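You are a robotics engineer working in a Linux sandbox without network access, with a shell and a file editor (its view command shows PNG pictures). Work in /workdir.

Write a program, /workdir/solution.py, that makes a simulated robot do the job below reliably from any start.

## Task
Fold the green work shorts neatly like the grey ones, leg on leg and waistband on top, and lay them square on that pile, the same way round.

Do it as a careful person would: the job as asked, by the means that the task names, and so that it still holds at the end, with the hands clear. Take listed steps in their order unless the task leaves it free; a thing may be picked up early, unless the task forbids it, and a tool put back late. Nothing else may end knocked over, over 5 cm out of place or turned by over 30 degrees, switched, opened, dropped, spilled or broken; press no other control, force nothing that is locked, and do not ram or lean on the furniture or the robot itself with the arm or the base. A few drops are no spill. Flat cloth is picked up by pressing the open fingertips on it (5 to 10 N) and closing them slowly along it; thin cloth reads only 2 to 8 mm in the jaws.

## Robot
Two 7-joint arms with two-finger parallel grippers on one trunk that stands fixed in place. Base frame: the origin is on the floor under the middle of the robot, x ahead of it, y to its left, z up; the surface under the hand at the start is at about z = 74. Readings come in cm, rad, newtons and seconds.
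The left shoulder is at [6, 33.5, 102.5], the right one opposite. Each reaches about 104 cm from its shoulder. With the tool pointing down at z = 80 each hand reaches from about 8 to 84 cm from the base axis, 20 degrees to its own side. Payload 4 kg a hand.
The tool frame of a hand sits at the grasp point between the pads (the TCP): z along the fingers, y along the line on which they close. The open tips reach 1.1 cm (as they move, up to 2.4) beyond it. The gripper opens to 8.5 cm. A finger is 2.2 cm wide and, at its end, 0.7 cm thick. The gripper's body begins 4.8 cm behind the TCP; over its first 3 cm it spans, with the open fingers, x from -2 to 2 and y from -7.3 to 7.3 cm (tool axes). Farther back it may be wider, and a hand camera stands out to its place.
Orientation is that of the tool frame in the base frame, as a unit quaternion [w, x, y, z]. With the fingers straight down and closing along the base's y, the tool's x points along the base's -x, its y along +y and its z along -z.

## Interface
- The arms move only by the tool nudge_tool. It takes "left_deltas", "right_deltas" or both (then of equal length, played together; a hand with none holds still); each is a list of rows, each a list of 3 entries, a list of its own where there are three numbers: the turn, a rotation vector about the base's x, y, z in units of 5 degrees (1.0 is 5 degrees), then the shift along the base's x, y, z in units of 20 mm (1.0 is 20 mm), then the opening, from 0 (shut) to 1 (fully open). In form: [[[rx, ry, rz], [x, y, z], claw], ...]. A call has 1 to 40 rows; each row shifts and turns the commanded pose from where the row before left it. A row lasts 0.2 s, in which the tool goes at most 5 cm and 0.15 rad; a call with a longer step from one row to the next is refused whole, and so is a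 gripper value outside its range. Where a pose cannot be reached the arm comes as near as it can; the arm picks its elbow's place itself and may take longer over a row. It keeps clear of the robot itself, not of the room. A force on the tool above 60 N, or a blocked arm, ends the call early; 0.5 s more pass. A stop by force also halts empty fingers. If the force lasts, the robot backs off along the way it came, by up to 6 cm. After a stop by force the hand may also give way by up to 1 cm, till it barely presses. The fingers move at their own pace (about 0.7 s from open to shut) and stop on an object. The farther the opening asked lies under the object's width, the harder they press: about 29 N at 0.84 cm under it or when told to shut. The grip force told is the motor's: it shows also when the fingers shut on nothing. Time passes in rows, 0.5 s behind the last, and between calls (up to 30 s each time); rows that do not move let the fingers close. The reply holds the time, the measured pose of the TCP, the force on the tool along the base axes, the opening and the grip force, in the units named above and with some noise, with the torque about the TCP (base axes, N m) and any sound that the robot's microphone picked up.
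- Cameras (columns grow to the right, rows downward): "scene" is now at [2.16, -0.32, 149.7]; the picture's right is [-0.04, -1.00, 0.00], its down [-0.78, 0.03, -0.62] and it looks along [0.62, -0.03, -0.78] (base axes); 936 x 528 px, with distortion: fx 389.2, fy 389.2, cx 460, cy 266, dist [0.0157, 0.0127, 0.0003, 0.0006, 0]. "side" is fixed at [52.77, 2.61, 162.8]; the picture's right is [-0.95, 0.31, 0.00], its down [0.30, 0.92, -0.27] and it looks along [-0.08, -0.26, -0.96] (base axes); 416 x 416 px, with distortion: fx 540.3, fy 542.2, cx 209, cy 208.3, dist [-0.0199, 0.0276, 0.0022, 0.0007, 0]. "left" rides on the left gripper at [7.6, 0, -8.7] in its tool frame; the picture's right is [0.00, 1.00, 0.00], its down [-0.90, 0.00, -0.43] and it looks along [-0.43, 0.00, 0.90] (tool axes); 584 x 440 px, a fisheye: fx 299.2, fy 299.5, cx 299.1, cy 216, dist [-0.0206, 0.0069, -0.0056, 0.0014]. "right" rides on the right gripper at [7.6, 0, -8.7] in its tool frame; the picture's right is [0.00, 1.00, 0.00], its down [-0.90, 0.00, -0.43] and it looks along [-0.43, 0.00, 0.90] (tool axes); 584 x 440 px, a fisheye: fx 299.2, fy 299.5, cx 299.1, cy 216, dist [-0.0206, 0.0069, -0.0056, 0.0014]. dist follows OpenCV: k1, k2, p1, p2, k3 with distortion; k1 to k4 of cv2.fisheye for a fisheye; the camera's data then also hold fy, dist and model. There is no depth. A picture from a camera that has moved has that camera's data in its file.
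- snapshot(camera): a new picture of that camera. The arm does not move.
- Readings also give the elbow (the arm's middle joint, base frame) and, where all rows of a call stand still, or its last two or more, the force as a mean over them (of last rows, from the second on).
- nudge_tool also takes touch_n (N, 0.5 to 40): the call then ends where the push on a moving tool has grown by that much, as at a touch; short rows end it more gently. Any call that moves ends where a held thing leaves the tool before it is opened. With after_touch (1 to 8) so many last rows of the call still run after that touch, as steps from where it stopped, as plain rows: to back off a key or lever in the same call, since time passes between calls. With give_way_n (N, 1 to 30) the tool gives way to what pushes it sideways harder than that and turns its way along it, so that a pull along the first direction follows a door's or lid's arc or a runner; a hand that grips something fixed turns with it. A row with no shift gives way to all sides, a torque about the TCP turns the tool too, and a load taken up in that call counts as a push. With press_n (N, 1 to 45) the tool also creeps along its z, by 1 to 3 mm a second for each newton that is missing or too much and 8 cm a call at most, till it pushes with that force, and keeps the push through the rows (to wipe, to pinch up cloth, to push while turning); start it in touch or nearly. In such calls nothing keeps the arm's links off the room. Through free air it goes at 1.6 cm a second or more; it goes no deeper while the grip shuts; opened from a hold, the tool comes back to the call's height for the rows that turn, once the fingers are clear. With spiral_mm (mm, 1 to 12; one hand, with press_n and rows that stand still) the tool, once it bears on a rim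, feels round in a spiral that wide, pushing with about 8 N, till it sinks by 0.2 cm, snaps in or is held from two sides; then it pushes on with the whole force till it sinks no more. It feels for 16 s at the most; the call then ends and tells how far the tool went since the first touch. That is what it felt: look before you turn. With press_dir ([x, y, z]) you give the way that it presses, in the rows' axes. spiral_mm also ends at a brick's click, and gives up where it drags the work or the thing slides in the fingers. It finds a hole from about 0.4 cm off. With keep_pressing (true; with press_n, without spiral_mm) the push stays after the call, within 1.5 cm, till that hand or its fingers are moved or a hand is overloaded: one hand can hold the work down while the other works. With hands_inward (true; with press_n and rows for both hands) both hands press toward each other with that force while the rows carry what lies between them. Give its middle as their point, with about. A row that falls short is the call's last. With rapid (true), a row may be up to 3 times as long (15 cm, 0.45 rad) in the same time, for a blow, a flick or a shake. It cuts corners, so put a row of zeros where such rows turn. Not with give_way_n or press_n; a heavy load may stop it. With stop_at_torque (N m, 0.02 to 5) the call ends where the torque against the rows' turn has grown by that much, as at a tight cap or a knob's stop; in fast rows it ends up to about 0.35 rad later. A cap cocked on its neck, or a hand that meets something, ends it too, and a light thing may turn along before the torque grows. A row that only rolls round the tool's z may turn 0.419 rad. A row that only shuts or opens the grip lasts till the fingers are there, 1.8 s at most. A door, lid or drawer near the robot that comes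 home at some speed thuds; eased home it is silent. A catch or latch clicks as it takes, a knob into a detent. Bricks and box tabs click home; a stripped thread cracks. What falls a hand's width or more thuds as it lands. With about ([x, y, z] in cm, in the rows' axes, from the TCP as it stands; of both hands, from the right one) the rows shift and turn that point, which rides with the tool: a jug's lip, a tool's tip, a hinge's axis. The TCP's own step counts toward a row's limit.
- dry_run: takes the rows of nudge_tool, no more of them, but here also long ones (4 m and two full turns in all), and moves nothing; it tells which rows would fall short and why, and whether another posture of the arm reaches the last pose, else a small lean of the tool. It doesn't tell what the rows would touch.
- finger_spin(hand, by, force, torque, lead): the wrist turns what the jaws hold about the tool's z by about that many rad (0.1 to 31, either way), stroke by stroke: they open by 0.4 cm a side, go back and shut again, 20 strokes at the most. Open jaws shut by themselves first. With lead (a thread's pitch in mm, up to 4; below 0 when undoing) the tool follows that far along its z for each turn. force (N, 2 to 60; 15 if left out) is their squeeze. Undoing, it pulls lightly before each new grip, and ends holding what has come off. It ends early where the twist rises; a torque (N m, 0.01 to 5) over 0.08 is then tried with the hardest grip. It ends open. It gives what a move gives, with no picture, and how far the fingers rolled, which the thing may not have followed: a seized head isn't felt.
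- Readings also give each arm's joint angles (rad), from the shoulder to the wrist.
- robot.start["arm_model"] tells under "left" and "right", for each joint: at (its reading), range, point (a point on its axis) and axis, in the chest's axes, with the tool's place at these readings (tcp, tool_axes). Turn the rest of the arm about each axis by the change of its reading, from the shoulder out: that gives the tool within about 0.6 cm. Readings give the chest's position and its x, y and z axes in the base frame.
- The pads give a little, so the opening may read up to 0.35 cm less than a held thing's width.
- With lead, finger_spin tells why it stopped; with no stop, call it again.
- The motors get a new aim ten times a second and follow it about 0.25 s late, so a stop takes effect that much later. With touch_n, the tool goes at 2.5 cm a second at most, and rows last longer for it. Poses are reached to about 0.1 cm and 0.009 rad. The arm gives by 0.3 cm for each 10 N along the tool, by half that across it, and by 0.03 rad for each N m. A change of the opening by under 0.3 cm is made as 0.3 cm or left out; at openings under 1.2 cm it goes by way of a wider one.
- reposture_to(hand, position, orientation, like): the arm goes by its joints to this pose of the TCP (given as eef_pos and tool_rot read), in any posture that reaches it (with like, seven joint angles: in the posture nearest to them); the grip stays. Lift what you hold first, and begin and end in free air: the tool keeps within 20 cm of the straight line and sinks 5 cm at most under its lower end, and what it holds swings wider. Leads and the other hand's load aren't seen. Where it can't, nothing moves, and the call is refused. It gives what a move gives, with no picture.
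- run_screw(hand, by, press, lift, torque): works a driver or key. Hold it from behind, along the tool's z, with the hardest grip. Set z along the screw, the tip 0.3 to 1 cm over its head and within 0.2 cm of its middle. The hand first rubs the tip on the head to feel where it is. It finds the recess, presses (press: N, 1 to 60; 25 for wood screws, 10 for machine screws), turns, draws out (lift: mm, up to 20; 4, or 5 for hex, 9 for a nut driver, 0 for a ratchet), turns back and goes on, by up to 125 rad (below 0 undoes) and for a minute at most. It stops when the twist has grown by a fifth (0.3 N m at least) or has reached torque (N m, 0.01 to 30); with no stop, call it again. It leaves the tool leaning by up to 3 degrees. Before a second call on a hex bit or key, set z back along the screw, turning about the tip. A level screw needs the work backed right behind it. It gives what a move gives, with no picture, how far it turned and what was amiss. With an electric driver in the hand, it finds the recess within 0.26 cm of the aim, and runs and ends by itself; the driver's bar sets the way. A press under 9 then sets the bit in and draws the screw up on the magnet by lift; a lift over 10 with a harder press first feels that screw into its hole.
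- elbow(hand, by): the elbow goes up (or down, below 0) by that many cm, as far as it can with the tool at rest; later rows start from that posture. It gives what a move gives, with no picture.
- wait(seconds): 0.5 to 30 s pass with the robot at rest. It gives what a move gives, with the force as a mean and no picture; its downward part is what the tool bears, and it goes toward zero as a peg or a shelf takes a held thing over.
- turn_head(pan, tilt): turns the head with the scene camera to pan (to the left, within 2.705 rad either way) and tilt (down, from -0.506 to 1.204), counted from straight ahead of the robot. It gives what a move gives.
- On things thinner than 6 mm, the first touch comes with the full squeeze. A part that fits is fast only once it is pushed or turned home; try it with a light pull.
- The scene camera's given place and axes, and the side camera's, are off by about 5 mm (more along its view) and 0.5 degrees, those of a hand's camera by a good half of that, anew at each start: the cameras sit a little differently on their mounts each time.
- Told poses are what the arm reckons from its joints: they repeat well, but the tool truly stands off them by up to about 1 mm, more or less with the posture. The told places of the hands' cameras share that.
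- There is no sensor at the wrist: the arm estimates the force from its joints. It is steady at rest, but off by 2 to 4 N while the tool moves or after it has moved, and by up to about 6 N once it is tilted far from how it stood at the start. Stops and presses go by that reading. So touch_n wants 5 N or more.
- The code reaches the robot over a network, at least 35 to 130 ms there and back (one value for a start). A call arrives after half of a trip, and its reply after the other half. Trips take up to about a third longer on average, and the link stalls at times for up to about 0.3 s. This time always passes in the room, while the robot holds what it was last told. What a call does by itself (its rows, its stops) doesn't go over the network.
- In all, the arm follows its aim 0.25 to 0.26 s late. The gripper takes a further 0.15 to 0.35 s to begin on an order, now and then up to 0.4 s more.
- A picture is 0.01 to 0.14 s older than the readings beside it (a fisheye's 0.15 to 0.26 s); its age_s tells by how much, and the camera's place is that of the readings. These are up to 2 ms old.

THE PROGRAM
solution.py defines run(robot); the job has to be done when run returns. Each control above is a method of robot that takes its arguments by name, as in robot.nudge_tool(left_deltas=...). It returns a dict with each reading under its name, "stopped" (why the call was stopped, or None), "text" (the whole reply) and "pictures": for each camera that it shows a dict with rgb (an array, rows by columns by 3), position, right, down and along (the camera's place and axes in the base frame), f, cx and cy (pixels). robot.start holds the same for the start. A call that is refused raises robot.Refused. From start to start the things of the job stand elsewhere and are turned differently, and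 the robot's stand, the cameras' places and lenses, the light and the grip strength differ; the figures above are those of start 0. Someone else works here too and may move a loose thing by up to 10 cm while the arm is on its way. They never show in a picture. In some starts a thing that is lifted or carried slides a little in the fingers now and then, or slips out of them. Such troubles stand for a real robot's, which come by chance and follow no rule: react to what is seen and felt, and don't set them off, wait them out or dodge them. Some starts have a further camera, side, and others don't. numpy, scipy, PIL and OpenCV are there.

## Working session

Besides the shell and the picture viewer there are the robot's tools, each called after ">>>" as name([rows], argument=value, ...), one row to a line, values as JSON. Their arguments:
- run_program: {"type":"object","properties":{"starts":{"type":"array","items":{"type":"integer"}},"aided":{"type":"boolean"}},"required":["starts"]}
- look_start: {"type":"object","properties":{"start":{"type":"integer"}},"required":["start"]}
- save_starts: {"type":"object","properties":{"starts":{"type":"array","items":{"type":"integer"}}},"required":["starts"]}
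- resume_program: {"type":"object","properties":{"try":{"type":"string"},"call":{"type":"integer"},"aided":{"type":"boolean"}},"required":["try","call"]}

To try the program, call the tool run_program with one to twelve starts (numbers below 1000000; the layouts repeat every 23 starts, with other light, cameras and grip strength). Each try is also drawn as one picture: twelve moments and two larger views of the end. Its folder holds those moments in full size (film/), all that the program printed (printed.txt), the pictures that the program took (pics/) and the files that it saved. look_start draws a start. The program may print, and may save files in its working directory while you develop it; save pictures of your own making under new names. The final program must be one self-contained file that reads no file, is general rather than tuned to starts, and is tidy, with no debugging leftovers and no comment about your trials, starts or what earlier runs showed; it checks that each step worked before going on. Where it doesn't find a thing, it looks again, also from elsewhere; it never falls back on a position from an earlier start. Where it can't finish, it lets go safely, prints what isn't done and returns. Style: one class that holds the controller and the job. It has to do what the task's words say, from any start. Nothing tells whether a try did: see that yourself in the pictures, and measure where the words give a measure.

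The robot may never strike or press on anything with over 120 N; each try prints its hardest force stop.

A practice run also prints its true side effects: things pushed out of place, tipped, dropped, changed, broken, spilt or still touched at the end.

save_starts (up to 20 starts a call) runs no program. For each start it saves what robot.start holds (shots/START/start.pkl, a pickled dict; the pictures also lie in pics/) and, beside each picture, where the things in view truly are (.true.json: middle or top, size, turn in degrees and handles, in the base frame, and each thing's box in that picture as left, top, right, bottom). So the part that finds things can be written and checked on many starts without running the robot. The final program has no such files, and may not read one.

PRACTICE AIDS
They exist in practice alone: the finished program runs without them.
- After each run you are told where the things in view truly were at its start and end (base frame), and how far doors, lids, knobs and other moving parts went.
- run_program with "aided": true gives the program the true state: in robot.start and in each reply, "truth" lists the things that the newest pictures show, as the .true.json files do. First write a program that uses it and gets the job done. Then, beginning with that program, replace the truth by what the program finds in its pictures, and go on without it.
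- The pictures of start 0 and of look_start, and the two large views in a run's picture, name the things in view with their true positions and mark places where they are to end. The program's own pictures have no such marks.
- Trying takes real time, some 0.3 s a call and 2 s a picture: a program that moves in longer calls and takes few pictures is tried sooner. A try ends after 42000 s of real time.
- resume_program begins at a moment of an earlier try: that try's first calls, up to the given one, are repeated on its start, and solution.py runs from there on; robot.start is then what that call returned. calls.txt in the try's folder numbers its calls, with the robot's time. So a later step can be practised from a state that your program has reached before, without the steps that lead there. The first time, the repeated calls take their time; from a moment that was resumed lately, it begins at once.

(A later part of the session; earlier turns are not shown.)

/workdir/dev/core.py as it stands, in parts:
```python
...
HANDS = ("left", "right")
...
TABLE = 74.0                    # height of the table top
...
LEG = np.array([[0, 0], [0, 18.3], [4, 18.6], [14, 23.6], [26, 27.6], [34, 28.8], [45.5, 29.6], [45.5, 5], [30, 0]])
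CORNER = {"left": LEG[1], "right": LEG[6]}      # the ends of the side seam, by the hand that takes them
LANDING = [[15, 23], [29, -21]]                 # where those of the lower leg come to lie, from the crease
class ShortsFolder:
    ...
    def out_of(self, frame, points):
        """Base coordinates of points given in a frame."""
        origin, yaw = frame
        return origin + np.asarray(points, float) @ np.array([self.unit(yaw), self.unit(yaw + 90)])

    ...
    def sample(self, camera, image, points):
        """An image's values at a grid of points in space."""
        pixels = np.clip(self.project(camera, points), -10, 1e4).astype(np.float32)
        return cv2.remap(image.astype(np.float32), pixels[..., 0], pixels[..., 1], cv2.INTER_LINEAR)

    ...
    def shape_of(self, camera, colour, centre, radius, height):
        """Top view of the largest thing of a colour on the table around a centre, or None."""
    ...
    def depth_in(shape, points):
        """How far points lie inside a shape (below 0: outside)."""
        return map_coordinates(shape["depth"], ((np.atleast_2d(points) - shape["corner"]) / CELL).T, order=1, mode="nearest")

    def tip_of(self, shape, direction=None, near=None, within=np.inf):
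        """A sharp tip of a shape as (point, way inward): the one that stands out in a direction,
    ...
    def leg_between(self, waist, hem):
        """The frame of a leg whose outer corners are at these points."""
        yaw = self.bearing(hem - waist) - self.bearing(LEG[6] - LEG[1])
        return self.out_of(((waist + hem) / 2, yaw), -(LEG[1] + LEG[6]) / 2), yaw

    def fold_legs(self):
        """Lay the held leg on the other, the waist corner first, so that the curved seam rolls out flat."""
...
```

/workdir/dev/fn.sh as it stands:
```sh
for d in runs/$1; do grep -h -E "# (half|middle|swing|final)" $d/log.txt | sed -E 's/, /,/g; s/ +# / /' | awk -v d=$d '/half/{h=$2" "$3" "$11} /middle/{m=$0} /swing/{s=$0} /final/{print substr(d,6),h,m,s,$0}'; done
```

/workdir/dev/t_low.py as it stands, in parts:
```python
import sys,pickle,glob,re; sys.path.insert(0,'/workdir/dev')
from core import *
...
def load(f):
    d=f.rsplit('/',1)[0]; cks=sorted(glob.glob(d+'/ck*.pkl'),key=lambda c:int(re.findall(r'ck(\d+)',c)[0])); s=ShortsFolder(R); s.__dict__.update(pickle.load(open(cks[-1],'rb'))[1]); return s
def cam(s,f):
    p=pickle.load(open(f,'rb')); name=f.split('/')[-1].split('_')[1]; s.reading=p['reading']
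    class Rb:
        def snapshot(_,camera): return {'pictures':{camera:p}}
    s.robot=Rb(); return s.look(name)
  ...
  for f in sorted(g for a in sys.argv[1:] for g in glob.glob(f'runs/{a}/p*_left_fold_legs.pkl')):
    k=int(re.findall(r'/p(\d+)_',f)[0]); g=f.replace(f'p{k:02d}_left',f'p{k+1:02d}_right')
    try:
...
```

```bash
cd /workdir; bash dev/fn.sh '066*' | cut -c1-230; bash dev/fn.sh '073*' | cut -c1-230; cat > dev/t_ear.py <<'E'
import sys; sys.path.insert(0,'/workdir/dev')
from t_low import *
for f in sorted(g for a in sys.argv[1:] for g in glob.glob(f'runs/{a}/p*_left_*fold_legs.pkl')):
    k=int(re.findall(r'/p(\d+)_',f)[0]); g=f.replace(f'p{k:02d}_left',f'p{k+1:02d}_right')
    s=load(f); leg=s.leg_between(*s.out_of(s.crease,LANDING)); corners={h:s.out_of(leg,CORNER[h]) for h in HANDS}
    cams={h:cam(s,x) for h,x in zip(HANDS,(f,g))}
    sh={h:s.shape_of(cams[h],'green',corners[h],30,TABLE+.6) for h in HANDS}
    w,hm=(s.tip_of(sh[h],near=corners[h],within=12)[0] for h in HANDS); leg=s.leg_between(w,hm)
    P=s.out_of(leg,np.linspace(LEG[6],LEG[7],7)[1:5])
    seen=s.sample(cams['right'],cams['right']['clear'],np.c_[P,np.full(4,TABLE+.6)][None])[0]
    print(f[5:20],np.round(s.depth_in(sh['right'],P),1).tolist(),np.round(cKDTree(sh['right']['cover']).query(P)[0],1).tolist(),seen.round().astype(int).tolist())
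E
python dev/t_ear.py '074*'
```

```text
066_start12 1130.9 [-0.6,1.1] [-0.2,0.9]  middle [-10.0,26.0,39.4] [0.0,20.0,38.3]  swing 5 0 [4.0,-2.9]  final [0.2,0.1] 1.3 26.0 30.8 -4.3 edges [[0.0,-0.4],[-0.2,0.7]] out 0.7 706.7
066_start15 1116.0 [0.3,1.5] [-0.5,0.6]  middle [0.0,32.0,37.0] [0.0,0.0,76.6]  swing 5 0 [4.0,-2.7]  final [0.1,0.1] 2.3 25.9 28.8 -1.3 edges [[-0.2,1.9],[-0.4,1.1]] out 0.7 694.8
066_start16 1130.6 [0.6,1.9] [-0.7,0.1]  middle [0.0,32.0,32.7] [0.0,2.0,78.1]  swing 5 0 [4.0,-2.7]  final [0.7,-0.2] 1.3 27.6 29.9 -2.5 edges [[-0.0,0.3],[1.1,0.2]] out 0.9 716.0
066_start18 1174.9 [-0.2,1.3] [-0.3,1.1]  middle [-20.0,32.0,30.3] [30.0,34.0,49.3]  swing 2 0 [4.0,-3.1]  final [-0.2,1.0] 0.0 27.9 29.9 -3.4 edges [[-0.5,1.0],[1.2,1.0]] out 1.3 706.3
066_start19 1142.6 [0.0,1.3] [-0.4,0.7]  middle [-40.0,9.0,71.4] [30.0,14.0,33.4]  swing 0 14 [4.0,-3.5]  final [-2.7,0.4] 2.5 29.6 27.0 -3.7 edges [[-2.6,3.6],[0.3,1.4]] out 0.5 706.4
066_start2 1149.7 [-0.1,1.7] [-0.5,0.6]  middle [-30.0,11.0,73.1] [10.0,14.0,32.7]  swing 0 0 [4.0,-3.3]  final [-0.8,-0.2] 0.4 28.1 28.9 -1.1 edges [[-0.8,1.1],[0.1,0.1]] out 0.6 729.8
066_start20 1144.7 [-0.2,0.9] [-0.6,0.6]  middle [-20.0,14.0,63.2] [10.0,14.0,35.8]  swing 0 2 [4.0,-3.1]  final [-1.1,-0.2] 3.0 28.6 28.8 -3.6 edges [[-0.8,1.5],[1.1,1.1]] out 0.6 723.8
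066_start40 1179.3 [0.3,2.0] [-0.2,1.2]  middle [0.0,32.0,35.1] [0.0,0.0,77.0]  swing 5 0 [4.0,-2.7]  final [0.6,0.4] 0.4 26.0 31.5 -6.3 edges [[-0.2,-1.0],[0.3,1.0]] out 1.1 719.8
066_start44 1167.3 [0.6,2.1] [-0.4,0.6]  middle [-10.0,9.0,75.7] [30.0,14.0,35.0]  swing 0 4 [4.0,-2.9]  final [-1.4,0.4] 1.1 28.9 28.1 -4.2 edges [[-1.5,2.1],[0.9,1.2]] out 0.8 692.0
073_start100 1159.6 [-0.5,1.0] [0.1,1.1]  middle [-60.0,32.0,31.9] [0.0,8.0,38.0]  swing 7 -4 48 [4.9,-5.1]  final [-4.0,-0.2] 9.4 25.0 30.7 1.5 edges [[-4.6,1.5],[-3.7,2.8]] out 1.0 692.4
073_start24 1176.8 [0.7,1.9] [-0.1,0.8]  middle [-20.0,20.0,48.4] [0.0,14.0,36.8]  swing 0 5 4 [4.7,-3.9]  final [-0.0,-0.7] -0.8 27.7 30.1 -0.8 edges [[-0.6,-0.6],[0.3,0.0]] out 1.0 736.1
073_start33 1153.9 [0.0,1.4] [-0.5,0.9]  middle [-30.0,44.0,42.0] [0.0,14.0,42.3]  swing 0 5 16 [5.1,-4.4]  final [1.5,-0.8] -5.2 25.5 30.1 -1.9 edges [[-1.2,-2.3],[-0.3,-1.7]] out 0.9 705.4
073_start41 1123.3 [-0.1,1.4] [-0.2,0.5]  middle [-10.0,50.0,51.1] [10.0,32.0,41.4]  swing 0 5 -6 [4.3,-3.4]  final [-0.2,-0.8] -2.1 26.7 29.4 1.6 edges [[-1.1,-0.7],[-0.4,-0.8]] out 1.1 705.0
073_start42 1147.1 [0.4,1.6] [-0.3,0.3]  middle [-30.0,7.0,74.1] [0.0,8.0,37.1]  swing 0 5 28 [5.1,-4.6]  final [0.2,-0.6] -5.1 26.6 28.9 0.0 edges [[-2.3,-0.6],[-0.3,-0.8]] out 0.6 704.8
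073_start67 1154.0 [-0.5,1.3] [-0.4,0.7]  middle [0.0,2.0,78.9] [0.0,2.0,47.8]  swing 0 5 18 [3.9,-3.4]  final [-1.9,-1.0] 1.3 27.3 29.8 4.6 edges [[-2.6,-0.2],[-0.9,-0.0]] out 1.2 720.1
074_start123/p1 [-0.5, -0.7, -0.5, -0.5] [0.6, 0.7, 0.5, 0.4] [1, 1, 1, 1]
074_start23/p16 [0.1, -0.2, -2.2, -5.0] [0.2, 0.3, 2.2, 5.1] [1, 1, 1, 1]
074_start23/p20 [0.8, 0.2, -1.0, -4.2] [0.1, 0.1, 1.0, 4.3] [1, 1, 1, 1]
074_start23/p24 [0.4, -0.6, -2.4, -4.8] [0.1, 0.6, 2.3, 4.7] [1, 1, 1, 1]
074_start23/p28 [0.3, -0.3, -0.7, -3.2] [0.1, 0.4, 0.7, 3.2] [1, 1, 1, 1]
074_start23/p32 [-0.0, -0.5, -1.9, -4.7] [0.1, 0.5, 1.8, 4.3] [1, 1, 1, 1]
074_start23/p36 [0.2, -0.3, -0.5, -2.8] [0.1, 0.4, 0.5, 2.8] [1, 1, 1, 1]
074_start23/p40 [0.2, -0.2, -1.7, -3.6] [0.1, 0.2, 1.7, 3.7] [1, 1, 1, 1]
074_start23/p44 [0.1, -0.3, -0.7, -2.7] [0.0, 0.3, 0.7, 2.7] [1, 1, 1, 1]
074_start26/p16 [-0.0, -0.3, -0.4, -0.4] [0.1, 0.3, 0.4, 0.4] [1, 1, 1, 1]
074_start30/p16 [0.1, -0.2, -0.5, -2.5] [0.1, 0.3, 0.5, 2.5] [1, 1, 1, 1]
074_start30/p20 [0.3, 0.6, 0.0, -2.2] [0.0, 0.1, 0.1, 2.2] [1, 1, 1, 1]
074_start30/p24 [0.4, 0.1, -0.1, 0.2] [0.1, 0.1, 0.2, 0.1] [1, 1, 1, 1]
074_start36/p16 [0.3, -0.4, -1.2, -3.6] [0.1, 0.4, 1.3, 3.6] [1, 1, 1, 1]
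074_start36/p20 [0.8, 1.0, 0.9, 0.9] [0.0, 0.0, 0.1, 0.1] [1, 1, 1, 1]
074_start37/p15 [0.6, 0.4, -0.0, -0.6] [0.1, 0.0, 0.1, 0.7] [1, 1, 1, 1]
074_start55/p17 [0.3, -0.4, -1.7, -4.2] [0.1, 0.4, 1.7, 4.0] [1, 1, 1, 1]
074_start55/p21 [0.5, 0.1, 0.1, 0.3] [0.1, 0.1, 0.1, 0.1] [1, 1, 1, 1]
074_start56/p15 [0.3, -0.1, -0.4, -0.7] [0.1, 0.2, 0.3, 0.7] [1, 1, 1, 1]
074_start65/p17 [-0.7, -1.4, -2.2, -4.9] [0.7, 1.4, 2.2, 4.0] [1, 1, 1, 1]
074_start65/p21 [-0.8, -0.5, -0.8, -2.6] [0.8, 0.5, 0.7, 2.6] [1, 1, 1, 1]
074_start65/p25 [-0.8, -1.1, -1.3, -2.9] [0.8, 1.1, 1.3, 2.9] [1, 1, 1, 1]
074_start65/p29 [-1.1, -0.8, -1.2, -3.4] [1.1, 0.8, 1.2, 3.5] [1, 1, 1, 1]
074_start65/p33 [-0.8, -1.2, -1.9, -4.5] [0.8, 1.2, 1.9, 2.3] [1, 1, 1, 1]
074_start65/p37 [-0.4, 0.3, 0.3, 0.3] [0.5, 0.1, 0.1, 0.1] [1, 1, 1, 1]
074_start90/p15 [0.1, -0.4, -0.6, -1.0] [0.1, 0.4, 0.6, 1.0] [1, 1, 1, 1]
074_start91/p36 [-0.1, -0.8, -1.3, -3.6] [0.2, 0.8, 1.3, 3.6] [1, 1, 1, 1]
074_start91/p40 [-0.2, -0.9, -2.3, -4.9] [0.2, 0.9, 2.3, 5.0] [1, 1, 1, 1]
074_start91/p44 [-1.5, -1.4, -2.0, -4.5] [1.5, 1.4, 2.0, 4.6] [1, 1, 1, 1]
074_start97/p15 [0.2, -0.3, -2.4, -4.9] [0.1, 0.3, 2.4, 0.7] [1, 1, 1, 1]
074_start97/p19 [-0.9, -1.9, -2.9, -6.1] [0.9, 1.9, 0.1, 0.1] [1, 1, 0, 0]
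074_start97/p30 [-1.2, -2.6, -5.8, -9.6] [1.2, 0.1, 0.0, 0.1] [1, 0, 0, 0]
074_start97/p34 [-0.7, -1.3, -4.8, -8.8] [0.6, 0.1, 0.0, 0.0] [1, 0, 0, 0]
074_start97/p38 [-1.6, -3.1, -6.7, -10.7] [0.8, 0.1, 0.1, 0.1] [1, 0, 0, 0]
074_start97/p42 [-0.1, -0.7, -4.2, -7.6] [0.2, 0.1, 0.0, 0.1] [1, 0, 0, 0]
074_start97/p46 [-0.8, 0.3, -3.1, -7.2] [0.8, 0.1, 0.1, 0.1] [1, 0, 0, 0]
```

```bash
cd /workdir; ls dev dev/src; wc dev/src/*; cat dev/mk2.sh; cat dev/ed.py
```

```text
dev:
a.py
arms.py
cnt
cnt_e17
cnt_e18
cnt_e21
col.py
core.py
crop.py
e1.py
e10.py
e11.py
e12.py
e13.py
e14.py
e15.py
e16.py
e17.py
e18.py
e19.py
e2.py
e20.py
e21.py
e22.py
e23.py
e3.py
e4.py
e5.py
e6.py
e7.py
e8.py
e9.py
ed.py
fin.py
fn.sh
frames.py
full.py
geo.py
grips.py
lg.sh
lib.py
mk.sh
mk2.sh
mock.py
mock_shapes.py
mockx.py
mont.py
pile.py
press.py
raw.py
seq.py
seq2.py
sheet.py
sil.py
src
src_v1
src_v2
src_v3
src_v4
src_v5
src_v6
t_box.py
t_cls.py
t_col.py
t_des.py
t_ear.py
t_fin.py
t_flat.py
t_gap.py
t_lay.py
t_len.py
t_low.py
t_mid.py
t_opt.py
t_pile.py
t_survey.py
t_tab.py
t_trk.py
t_var.py
tables.pkl
top.py
tt.py
v.sh
wrap.py
x1.py
x2.py
x3.py
x4.py
x5.py
x6.py
x7.py
x_des.py
x_lay.py
x_mid.py
x_one.py
z.py

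dev/src:
00_head.py
10_motion.py
20_sight.py
30_spread.py
40_fold.py
90_job.py
   95   673  4758 dev/src/00_head.py
  357  2408 21013 dev/src/10_motion.py
  184  1436 11663 dev/src/20_sight.py
  206  1372 12124 dev/src/30_spread.py
  176  1299 11543 dev/src/40_fold.py
   45   148  1600 dev/src/90_job.py
 1063  7336 62701 total
#!/bin/bash
# mk2.sh 'python dict or list of dicts (cycled per run)' [extra.py]
cd /workdir; cat dev/src/*.py > dev/core.py; cat dev/core.py dev/wrap.py > solution.py; echo 0 > dev/cnt
cat >> solution.py <<F
CFG=${1:-dict()}
if isinstance(CFG,list):
    _k=int(open('/workdir/dev/cnt').read()); open('/workdir/dev/cnt','w').write(str(_k+1)); CFG=CFG[_k%len(CFG)]
F
[ -n "$2" ] && cat $2 >> solution.py; python -m py_compile solution.py
def sub(f,a,b):
    f='/workdir/dev/src/'+{'h':'00_head','m':'10_motion','s':'20_sight','p':'30_spread','f':'40_fold','j':'90_job'}[f]+'.py'
    s=open(f).read(); assert s.count(a)==1,(f,a,s.count(a)); open(f,'w').write(s.replace(a,b))
def method(f,name,text):
    """replace a whole method"""
    import re
    f='/workdir/dev/src/'+{'h':'00_head','m':'10_motion','s':'20_sight','p':'30_spread','f':'40_fold','j':'90_job'}[f]+'.py'
    s=open(f).read(); a=s.index(f'    def {name}('); m=re.search(r'\n(    def |    @|    # ---|\ndef )',s[a:]); b=a+m.start()+1 if m else len(s)
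    open(f,'w').write(s[:a]+(text.strip('\n')+'\n\n' if text else '')+s[b:])
```

```bash
cd /workdir; cat dev/src/00_head.py dev/src/10_motion.py
```

```text
"""Fold the green shorts like the grey ones and lay them square on their pile.

Lengths are in cm and angles in degrees, in the robot's base frame unless a name says otherwise.
"""
import collections
import contextlib
import itertools

import cv2
import numpy as np
from scipy.ndimage import map_coordinates
from scipy.optimize import least_squares
from scipy.spatial import cKDTree
from scipy.spatial.transform import Rotation

HANDS = ("left", "right")
OTHER = {"left": "right", "right": "left"}
SIDE = {"left": 1, "right": -1}
SHOULDER = {"left": np.array([6.0, 33.5, 102.5]), "right": np.array([6.0, -33.5, 102.5])}
UPPER_ARM, FOREARM = 42.0, 31.4
ARM = 72.7                      # longest way from shoulder to wrist that is used
WRIST_TO_TIP = 33.35            # wrist centre to the shut fingertips
TCP_TO_TIP = 2.4
JAW = 8.5                       # widest opening
TABLE = 74.0                    # height of the table top
PILE = 77.2                     # height of the top of the pile
TRANSIT = 88.0                  # fingertips at this height pass over everything on the tables
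SEAM = 44.0                     # span of hands that hold a side seam straight
DIAGONAL = 65.0                 # the most that the shorts hang down from one hand
WIDE = 8.0                      # opening from which a pinch gathers both legs
INSET = 2.3                     # way from the centre fold to the left hand's pinch
PATIENCE = 1500.0               # seconds after which the job is given up
CELL = 0.2                      # grid of the close top views
VIEW_CELL = 0.5                 # grid of the views of the whole table and of hanging cloth

# One leg of the shorts as (way down from the waist, way out from the centre seam).
LEG = np.array([[0, 0], [0, 18.3], [4, 18.6], [14, 23.6], [26, 27.6], [34, 28.8], [45.5, 29.6], [45.5, 5], [30, 0]])
CORNER = {"left": LEG[1], "right": LEG[6]}      # the ends of the side seam, by the hand that takes them
LANDING = [[15, 23], [29, -21]]                 # where those of the lower leg come to lie, from the crease


class ShortsFolder:
    """Controller and job.

    A pose is [x, y, z, heading, lean x, lean y]: the place of the shut fingertips, the direction
    in which the hand's camera stands out (the jaws close across it) and the way the fingers lean.
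    A frame is (origin, yaw). A shape is the top view of a piece of cloth (see shape_of).
    """

    def __init__(self, robot):
        self.robot = robot
        self.reading = robot.start
        self.heading = {hand: self.away(hand, self.reading[hand + "_eef_pos"])
                        - side * np.degrees(self.reading[hand + "_joint angles"][6]) for hand, side in SIDE.items()}
        self.opening = {hand: JAW for hand in HANDS}
        self.held = {}              # direction of the cloth in each hand's jaws from its heading; newest grip last
        self.table = None           # frame at the table's near left corner
        self.table_width = None
        self.pile = None            # measures of the pile (see measure_parcel)
        self.work = None            # frame on the free part of the table, square to it
        self.crease = None          # frame at the middle of the line on which leg is to be folded onto leg
        self.leg = None             # frame at the middle of the waist, with the first axis down the legs
        self.allowance = np.zeros(3)        # ahead, aside and yaw by which to aim off the pile, after a miss
        self.gaze = None
        self.fallback = self.take_corner    # the step to go back to after a setback with empty hands
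        self.misses = 0             # setbacks since the last good grip
        self.tries = collections.Counter()      # how often each step has been begun

    # ---------------------------------------------------------------- geometry

    @staticmethod
    def unit(angle):
        return np.array([np.cos(np.radians(angle)), np.sin(np.radians(angle))])

    @staticmethod
    def bearing(vector):
        return float(np.degrees(np.arctan2(vector[1], vector[0])))

    @staticmethod
    def wrap(angle, about=0.0):
        return (angle - about + 180) % 360 - 180 + about

    def out_of(self, frame, points):
        """Base coordinates of points given in a frame."""
        origin, yaw = frame
        return origin + np.asarray(points, float) @ np.array([self.unit(yaw), self.unit(yaw + 90)])

    def into(self, frame, points):
        """A frame's coordinates of points given in the base frame."""
        origin, yaw = frame
        return (np.asarray(points, float)[..., :2] - origin) @ np.array([self.unit(yaw), self.unit(yaw + 90)]).T

    def spot(self, frame, ahead, aside, height):
        return np.array([*self.out_of(frame, [ahead, aside]), height])

    # ------------------------------------------------------------------ motion

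    @staticmethod
    def tilt_of(pose):
        return Rotation.from_rotvec(np.radians([pose[5], -pose[4], 0]))

    def turn_of(self, pose):
        return self.tilt_of(pose) * Rotation.from_euler("xz", [180, pose[3]], degrees=True)

    def axis_of(self, pose):
        return self.tilt_of(pose).apply([0, 0, -1])

    def pose_now(self, hand):
        w, x, y, z = self.reading[hand + "_tool_rot"]
        turn = Rotation.from_quat([x, y, z, w])
        axis = turn.apply([0, 0, 1])
        lean = np.degrees(np.arccos(np.clip(-axis[2], -1, 1))) * self.unit(self.bearing(axis))
        pose = np.array([*(self.reading[hand + "_eef_pos"] + TCP_TO_TIP * axis), 0, *lean])
        pose[3] = self.wrap(self.bearing((self.tilt_of(pose).inv() * turn).apply([1, 0, 0])), self.heading[hand])
        return pose

    def away(self, hand, point):
        """Direction from a hand's shoulder to a point."""
        return self.bearing(np.asarray(point)[:2] - SHOULDER[hand][:2])

    @staticmethod
    def strain(hand, point, axes):
        """How awkward it is for an arm to have its fingertips at a point, for each direction of the fingers."""
        wrists = np.asarray(point) - WRIST_TO_TIP * axes - SHOULDER[hand]
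        span = np.linalg.norm(wrists, axis=1)
        at_wrist, at_shoulder = (np.arccos(np.clip((span ** 2 + near ** 2 - far ** 2) / (2 * span * near), -1, 1))
                                 for near, far in ((FOREARM, UPPER_ARM), (UPPER_ARM, FOREARM)))
        bend = np.degrees(np.arccos(np.clip((axes * wrists).sum(1) / span, -1, 1)) - at_wrist)
        steep = np.degrees(np.arcsin(wrists[:, 2] / span) + at_shoulder) - 78       # the elbow would flip over the shoulder
        cost = 4 * steep.clip(0) + 8 * (span - ARM + 1.9).clip(0) + 2 * (15 - bend).clip(0)
        return np.where((span > ARM) | (span < 27) | (bend > 83) | (bend < 6), np.inf, cost)

    def least_lean(self, hand, point, direction, preferred=0.0):
        """The lean toward a direction, nearest to the preferred one, that reaches a point; or None."""
        leans = np.arange(-60.0, 100.0)
        axes = np.column_stack([np.outer(np.sin(np.radians(leans)), self.unit(direction)), -np.cos(np.radians(leans))])
        cost = abs(leans - preferred) + self.strain(hand, point, axes)
        return leans[cost.argmin()] if cost.min() < np.inf else None

    def in_reach(self, hand, point, most=85.0):
        lean = self.least_lean(hand, point, self.away(hand, point))
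        return lean is not None and lean <= most

    def pose_at(self, hand, point, heading, preferred=0.0):
        """The most upright pose in reach at a point."""
        direction = self.away(hand, point)
        lean = self.least_lean(hand, point, direction, preferred)
        if lean is None:
            raise RuntimeError(f"the {hand} hand cannot reach {np.round(point).tolist()}")
        return np.array([*point, heading, *(lean * self.unit(direction))])

    def pose_on(self, hand, point, heading, give=90.0, preferred=0.0, reverse=0.0):
        """A pose with both fingertips level at a point, near a heading or (at a cost) its reverse: as
        far points need a lean, and that only goes across the jaws, the heading may give way."""
        direction, options = self.away(hand, point), []
        for change, flip in itertools.product(np.arange(-give, give + 1, 5.0), (0, 1)):
            turned = self.wrap(heading + change + 180 * flip, direction)
            lean = self.least_lean(hand, point, turned, preferred) if abs(turned - direction) < 110 else None
            if lean is not None and -35 <= lean <= 58:
                pose = np.array([*point, turned, *(lean * self.unit(turned))])
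                pose[2] += 1.1 * abs(np.sin(np.radians(lean)))
                if self.clear_of_room(pose):
                    options.append((abs(lean - preferred) + 0.7 * abs(change) + 0.02 * abs(turned - direction) + reverse * flip, pose))
        if not options:
            raise RuntimeError(f"the {hand} hand cannot get at {np.round(point).tolist()}")
        return min(options, key=lambda option: option[0])[1]

    def skeleton(self, hand, pose):
        """Points along the middle of an arm with its elbow up, and how far its wrist is bent down or aside."""
        shoulder, axis = SHOULDER[hand], self.axis_of(pose)
        wrist = pose[:3] - WRIST_TO_TIP * axis
        span = np.linalg.norm(wrist - shoulder)
        pitch = (np.arcsin((wrist[2] - shoulder[2]) / span)
                 + np.arccos(min(1, (span ** 2 + UPPER_ARM ** 2 - FOREARM ** 2) / (2 * span * UPPER_ARM))))
        elbow = shoulder + UPPER_ARM * np.array([*np.cos(pitch) * self.unit(self.away(hand, wrist)), np.sin(pitch)])
        forearm = (wrist - elbow) / FOREARM
        bent_up = axis[2] > forearm[2] and abs(self.wrap(self.bearing(axis) - self.bearing(forearm))) < 25
        return (np.vstack([np.linspace(a, b, 12) for a, b in ((shoulder, elbow), (elbow, wrist), (wrist, pose[:3]))]),
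                np.degrees(np.arccos(min(1, axis @ forearm))) * (-1 if bent_up else 1))

    @staticmethod
    def gap(arm, other):
        return np.linalg.norm(arm[:, None] - other, axis=2).min()

    def roomiest(self, options):
        """Of poses for each hand, given as (cost, pose), the pair that best keeps the arms apart
        and the wrists bent: a straight wrist makes the elbow swing."""
        def cost(pair):
            (left_cost, left_arm, _), (right_cost, right_arm, _) = pair
            return left_cost + right_cost + 40 * max(0, 15.5 - self.gap(left_arm, right_arm))

        rated = [[(own + 0.5 * np.linalg.norm(pose[4:]) + 5 * max(0, 34 - bend), arm, pose)
                  for own, pose in options[hand] for arm, bend in [self.skeleton(hand, pose)]] for hand in HANDS]
        return {hand: pose for hand, (*_, pose) in zip(HANDS, min(itertools.product(*rated), key=cost))}

    def clear_of_room(self, pose):
        """Whether the hand stays off the wall on the right and off the higher, crowded table on the left."""
        body = [[x, y, z] for x, half, depths in ((2, 7.3, (-7, -10)), (-2, 7.3, (-7, -10)), (10, 4.5, (-10, -13)),
                                                 (-4.5, 4.5, (-12, -20)), (0, 5, (0,)))
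                for y in (-half, half) for z in depths]
        points = pose[:3] + self.turn_of(pose).apply(body)
        aside = self.into(self.table, points)[:, 1]
        return bool(((aside < 0) | (points[:, 2] > TRANSIT - 1)).all() and aside.min() > -self.table_width)

    def nudge(self, rows, **options):
        try:
            self.reading = self.robot.nudge_tool(**{hand + "_deltas": part for hand, part in rows.items()}, **options)
        except self.robot.Refused as refusal:
            raise RuntimeError(f"a move was refused: {refusal}") from None
        for hand in rows:
            self.heading[hand] = self.pose_now(hand)[3]

    def move(self, paths, pace=4.7, rest=0, **options):
        """Take hands through poses, in step with each other, at most so many cm a row."""
        paths = {hand: np.atleast_2d(path) for hand, path in paths.items()}
        tracks = {hand: [self.pose_now(hand)] for hand in paths}
        for index, stride in enumerate(np.broadcast_to(pace, len(next(iter(paths.values()))))):
            count = 1
            for hand, path in paths.items():
                change = path[index] - tracks[hand][-1]
                lean = np.linalg.norm(change[4:])
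                turn = np.radians(np.hypot(abs(change[3]) + 0.5 * lean, lean))
                count = max(count, (np.linalg.norm(change[:3]) + TCP_TO_TIP * np.radians(lean)) / stride, turn / (0.42 if "rapid" in options else 0.14))
            for hand, path in paths.items():
                tracks[hand] += [self.drawn_in(hand, pose) for pose in np.linspace(tracks[hand][-1], path[index], int(np.ceil(count)) + 1)[1:]]
        tracks = {hand: track + track[-1:] * rest for hand, track in tracks.items()}
        done, stops, length = 0, 0, len(next(iter(tracks.values()))) - 1
        while done < length:
            last = length if length - done <= 40 else done + 20
            self.heading.update({hand: track[last][3] for hand, track in tracks.items()})
            self.nudge({hand: self.rows_of(hand, track[done:last + 1]) for hand, track in tracks.items()}, **options)
            self.check_hold()
            misses = np.max([np.linalg.norm(np.array(track)[done:last + 1, :3] - self.pose_now(hand)[:3], axis=1)
                             for hand, track in tracks.items()], axis=0)
            if self.reading["stopped"] and "touch_n" in options:
                return
            reached = last if misses[-1] < 1.5 else done + int(misses.argmin())
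            stops += bool(self.reading["stopped"])
            hit = self.reading["stopped"] and "arm was blocked;" not in self.reading["stopped"]      # a bare block is a lagging joint
            if hit or stops > 1 or reached == done or misses.min() > 5:
                raise RuntimeError(f"a move fell {misses[-1]:.0f} cm short ({self.reading['stopped']})")
            done = reached
            if done < last:
                length += 1
                for hand, track in tracks.items():
                    self.heading[hand] = track[done][3]
                    track[done:done + 1] = np.linspace(self.pose_now(hand), track[done + 1], 3)[:2]

    def drawn_in(self, hand, pose):
        """A pose on the way, moved toward the shoulder if it is out of reach."""
        wrist = pose[:3] - WRIST_TO_TIP * self.axis_of(pose) - SHOULDER[hand]
        return pose - np.r_[wrist * max(0, 1 - ARM / np.linalg.norm(wrist)), 0, 0, 0]

    def rows_of(self, hand, track):
        turns = [self.turn_of(pose) for pose in track]
        places = [pose[:3] - TCP_TO_TIP * self.axis_of(pose) for pose in track]
        return [[(np.degrees((turns[i + 1] * turns[i].inv()).as_rotvec()) / 5).tolist(),
                 ((places[i + 1] - places[i]) / 2).tolist(), self.opening[hand] / JAW] for i in range(len(track) - 1)]

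    def stay(self, hands, rows=1, **options):
        """Rows without motion, in which the jaws go to their opening or the hands press."""
        self.nudge({hand: [[[0, 0, 0], [0, 0, 0], self.opening[hand] / JAW]] * rows for hand in hands}, **options)

    def check_hold(self):
        empty = [hand for hand in self.held if self.reading[hand + "_finger_gap"] < 0.09]
        for hand in empty:
            del self.held[hand]
        if empty:
            raise RuntimeError(f"the {empty[0]} hand has no cloth")

    @staticmethod
    def raised(pose, by):
        return pose + np.array([0, 0, by, 0, 0, 0])

    def travel(self, goals):
        """Take empty hands to poses, rising first where they are low."""
        paths = {}
        for hand, goal in goals.items():
            now = self.pose_now(hand)
            far = np.linalg.norm(goal[:2] - now[:2]) > 12
            paths[hand] = [self.raised(now, max(0, (TRANSIT if far else min(goal[2], TRANSIT)) - now[2])), goal]
        self.move(paths)

    def release(self, hands, opening=5.0):
        self.opening.update({hand: opening for hand in hands})
        for hand in hands:
            self.held.pop(hand, None)
        self.stay(hands)

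    def lift(self, by):
        self.move({hand: self.raised(self.pose_now(hand), by) for hand in self.held})

    def park(self):
        """Put the empty hands beside the place of work, out of the head camera's way."""
        points = {hand: self.spot(self.work, 2, 43 * SIDE[hand], 100) for hand in HANDS if hand not in self.held}
        goals = {hand: self.pose_at(hand, point, self.away(hand, point)) for hand, point in points.items()
                 if np.linalg.norm(self.pose_now(hand)[:3] - point) > 3}
        if goals:
            self.travel(goals)
            self.untwist(goals)

    def untwist(self, hands, inward=1.7):
        """Bring arms whose elbow has gone over the shoulder, or too far in or out, back to the plain posture."""
        for hand in hands:
            joints, place = self.reading[hand + "_joint angles"], self.reading[hand + "_eef_pos"]
            if joints[1] < 0 or not -1.7 < joints[2] < inward or abs(joints[4]) > 1.7:
                away = self.away(hand, place)
                first, last = -SIDE[hand] * np.radians([away, self.heading[hand] - away])
                try:
                    self.reading = self.robot.reposture_to(hand=hand, position=place, orientation=self.reading[hand + "_tool_rot"],
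                                                           like=[float(first), 0.3, 0.0, 1.7, 0.0, 1.2, float(last)])
                except self.robot.Refused:
                    pass

    def look(self, name):
        """A camera's picture and data, with a mask of where its own fingers don't block its view."""
        camera = dict(self.robot.snapshot(camera=name)["pictures"][name])
        camera["clear"] = np.ones(camera["rgb"].shape[:2], np.uint8)
        if name in HANDS:
            pose, inner = self.pose_now(name), self.reading[name + "_finger_gap"] / 2 - 0.3
            for spans in (((-1.3, 1.3), (inner, inner + 2.2), (0.2, -4)), ((-1.3, 1.3), (-inner, -inner - 2.2), (0.2, -4)),
                          ((-2, 2), (inner, 7.5), (-4, -7)), ((-2, 2), (-inner, -7.5), (-4, -7)), ((-2, 2), (-8, 8), (-6.5, -9))):
                corners = pose[:3] + self.turn_of(pose).apply(list(itertools.product(*spans)))
                cv2.fillConvexPoly(camera["clear"], cv2.convexHull(np.int32(self.project(camera, corners))), 0)
        return camera

    def turn_head(self, point):
        if self.gaze is None or np.linalg.norm(self.gaze - point) > 8:
            self.gaze = np.array(point)
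            self.reading = self.robot.turn_head(pan=float(np.radians(self.bearing(point))),
                                                tilt=float(min(1.2, np.arctan2(149 - point[2], np.hypot(*point[:2])))))

    def overview(self, height=TABLE + 0.6):
        """The shorts as the head camera sees them."""
        for ahead, aside in ((20, -5), (25, -35), (45, 10)):
            middle = self.spot(self.work, ahead, aside, TABLE)
            self.turn_head(middle)
            shape = self.shape_of(self.look("scene"), "green", middle, 65, height)
            if shape and shape["area"] > 100:
                return shape
        raise RuntimeError("the shorts are not in sight")

    def viewpoint(self, hand, point, heading, distance):
        """The most upright pose from which the hand's camera has a point in plain view."""
        options = []
        for lean in range(-45, 70, 3):
            pose = np.array([0, 0, 0, heading, *(lean * self.unit(self.away(hand, point)))])
            pose[:3] = point - self.turn_of(pose).apply([7.6 - 0.17 * distance, 0, distance - 11.1])
            strain = self.strain(hand, pose[:3], self.axis_of(pose)[None])[0] if self.clear_of_room(pose) else np.inf
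            options.append((abs(lean - 6) + strain, pose))
        cost, pose = min(options, key=lambda option: option[0])
        if cost == np.inf:
            raise RuntimeError(f"the {hand} hand cannot look at {np.round(point).tolist()}")
        return pose

    def inspect(self, hand, colour, point, height, heading=None, radius=34):
        """A piece of cloth as a hand's camera sees it from above."""
        self.travel({hand: self.viewpoint(hand, [*point, height], self.away(hand, point) if heading is None else heading, 37)})
        shape = self.shape_of(self.look(hand), colour, point, radius, height)
        if shape is None and colour == "green":
            raise RuntimeError("the shorts are not where they were")
        return shape

    # ------------------------------------------------------------------- grips

    @staticmethod
    def shortening(opening):
        """How much shorter the fingers are at an opening than when shut."""
        return TCP_TO_TIP + 3.28 - np.sqrt(5.72 ** 2 - (opening / 2 - 0.55) ** 2)

    def ground(self, point):
        """Height of what the fingers would land on at a point."""
        ahead, aside = self.into(self.pile["frame"], point)
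        return PILE if -3 < ahead < self.pile["length"] + 3 and -3 < -aside < self.pile["width"] + 3 else TABLE

    def touch_pose(self, hand, point, heading, opening, height, **limits):
        """The pose in which open fingertips are at a height over the ground at a point."""
        pose = self.pose_on(hand, [*point, self.ground(point) + height], heading, **limits)
        pose[2] += self.shortening(opening) * self.axis_of(pose)[2]
        return pose

    def hover_over(self, pose):
        return self.raised(pose + np.r_[-10 * self.axis_of(pose), 0, 0, 0], 4)

    def shut_on_cloth(self, poses, press=7.0):
        """Press open fingertips down and close them along the cloth."""
        self.move(poses, pace=4)
        self.stay(poses, 3 if max(pose[2] for pose in poses.values()) < PILE else 12, press_n=press, press_dir=[0, 0, -1])
        self.opening.update({hand: 0.0 for hand in poses})
        self.stay(poses, press_n=press, press_dir=[0, 0, -1])

    def pinch_tips(self, tips, opening=5.0, inside=1.6, **limits):
        """Take tips of the cloth, given for each hand as (point, way inward), after a close look."""
        def pose_for(hand, heading=None, give=90.0):
            point, inward = tips[hand]
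            pose = self.touch_pose(hand, point + inside * self.unit(inward), inward + 180 if heading is None else heading,
                                   opening, 0.7, give=give, **limits)
            if any(self.gap(self.skeleton(hand, pose)[0], self.skeleton(other, self.pose_now(other))[0]) < 12 for other in self.held):
                raise RuntimeError("the tip of the cloth lies too near the other arm")
            return pose

        self.opening.update({hand: opening for hand in tips})
        unsure = list(tips)
        for _ in range(3):
            self.travel({hand: self.hover_over(pose_for(hand)) for hand in unsure})
            expected = {hand: tips[hand][0] for hand in unsure}
            tips.update({hand: self.tip_of(self.close_view(hand, point, 18), near=point, within=11) for hand, point in expected.items()})
            self.note("tip", *[x for hand in unsure for x in (expected[hand], *tips[hand])])
            unsure = [hand for hand in unsure if np.linalg.norm(tips[hand][0] - expected[hand]) > 3.5]
            if not unsure:
                break
        poses = {hand: pose_for(hand) for hand in tips}
        poses.update({hand: pose_for(hand, self.heading[hand], 30) for hand in tips if abs(poses[hand][3] - self.heading[hand]) > 60})
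        self.move({hand: self.raised(pose, 5) for hand, pose in poses.items()})
        self.shut_on_cloth(poses)
        self.held.update({hand: tips[hand][1] - pose[3] for hand, pose in poses.items()})
        self.check_hold()
        self.misses = 0

    def close_view(self, hand, point, radius):
        """The part of the shorts that a hand's camera sees around a point."""
        shape = self.shape_of(self.look(hand), "green", point, radius, self.ground(point) + 0.6)
        if shape is None:
            raise RuntimeError("the cloth is not where it was")
        return shape

    def holding(self, hand, point, cloth, lean=0.0):
        """A pose at a point in which the cloth runs out of the jaws in a given direction."""
        direction = self.away(hand, point)
        heading = self.wrap(cloth - self.held[hand], self.wrap(self.heading[hand], direction))
        return self.pose_at(hand, point, float(np.clip(heading, direction - 125, direction + 125)), lean)

    def bar(self, frame, ahead, aside, height, span, rise=0.0):
        """Places for both hands, a span apart across a frame, the right one higher by a rise;
        they come back from a given distance ahead as far as their reach needs."""
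        half = np.sqrt(span ** 2 - rise ** 2) / 2
        for shortened in np.arange(ahead, ahead - 60, -1.0):
            points = {hand: self.spot(frame, shortened, aside + side * half, height - side * rise / 2) for hand, side in SIDE.items()}
            if all(self.in_reach(hand, point) for hand, point in points.items()):
                return points
        raise RuntimeError("the hands cannot both reach the place")

    def carry(self, stations, back=0.0, **options):
        """Move what both hands hold through places. The cloth leaves each pair of jaws toward the
        other hand, turned back toward the robot by a given angle."""
        poses = [self.roomiest({hand: [(0, self.holding(hand, points[hand], self.bearing(points[OTHER[hand]] - points[hand]) - side * back, lean))
                                       for lean in range(0, 41, 5)] for hand, side in SIDE.items()}) for points in stations]
        self.move({hand: [pair[hand] for pair in poses] for hand in HANDS}, **options)

    def span(self):
        return float(np.linalg.norm(self.pose_now("left")[:3] - self.pose_now("right")[:3]))
```

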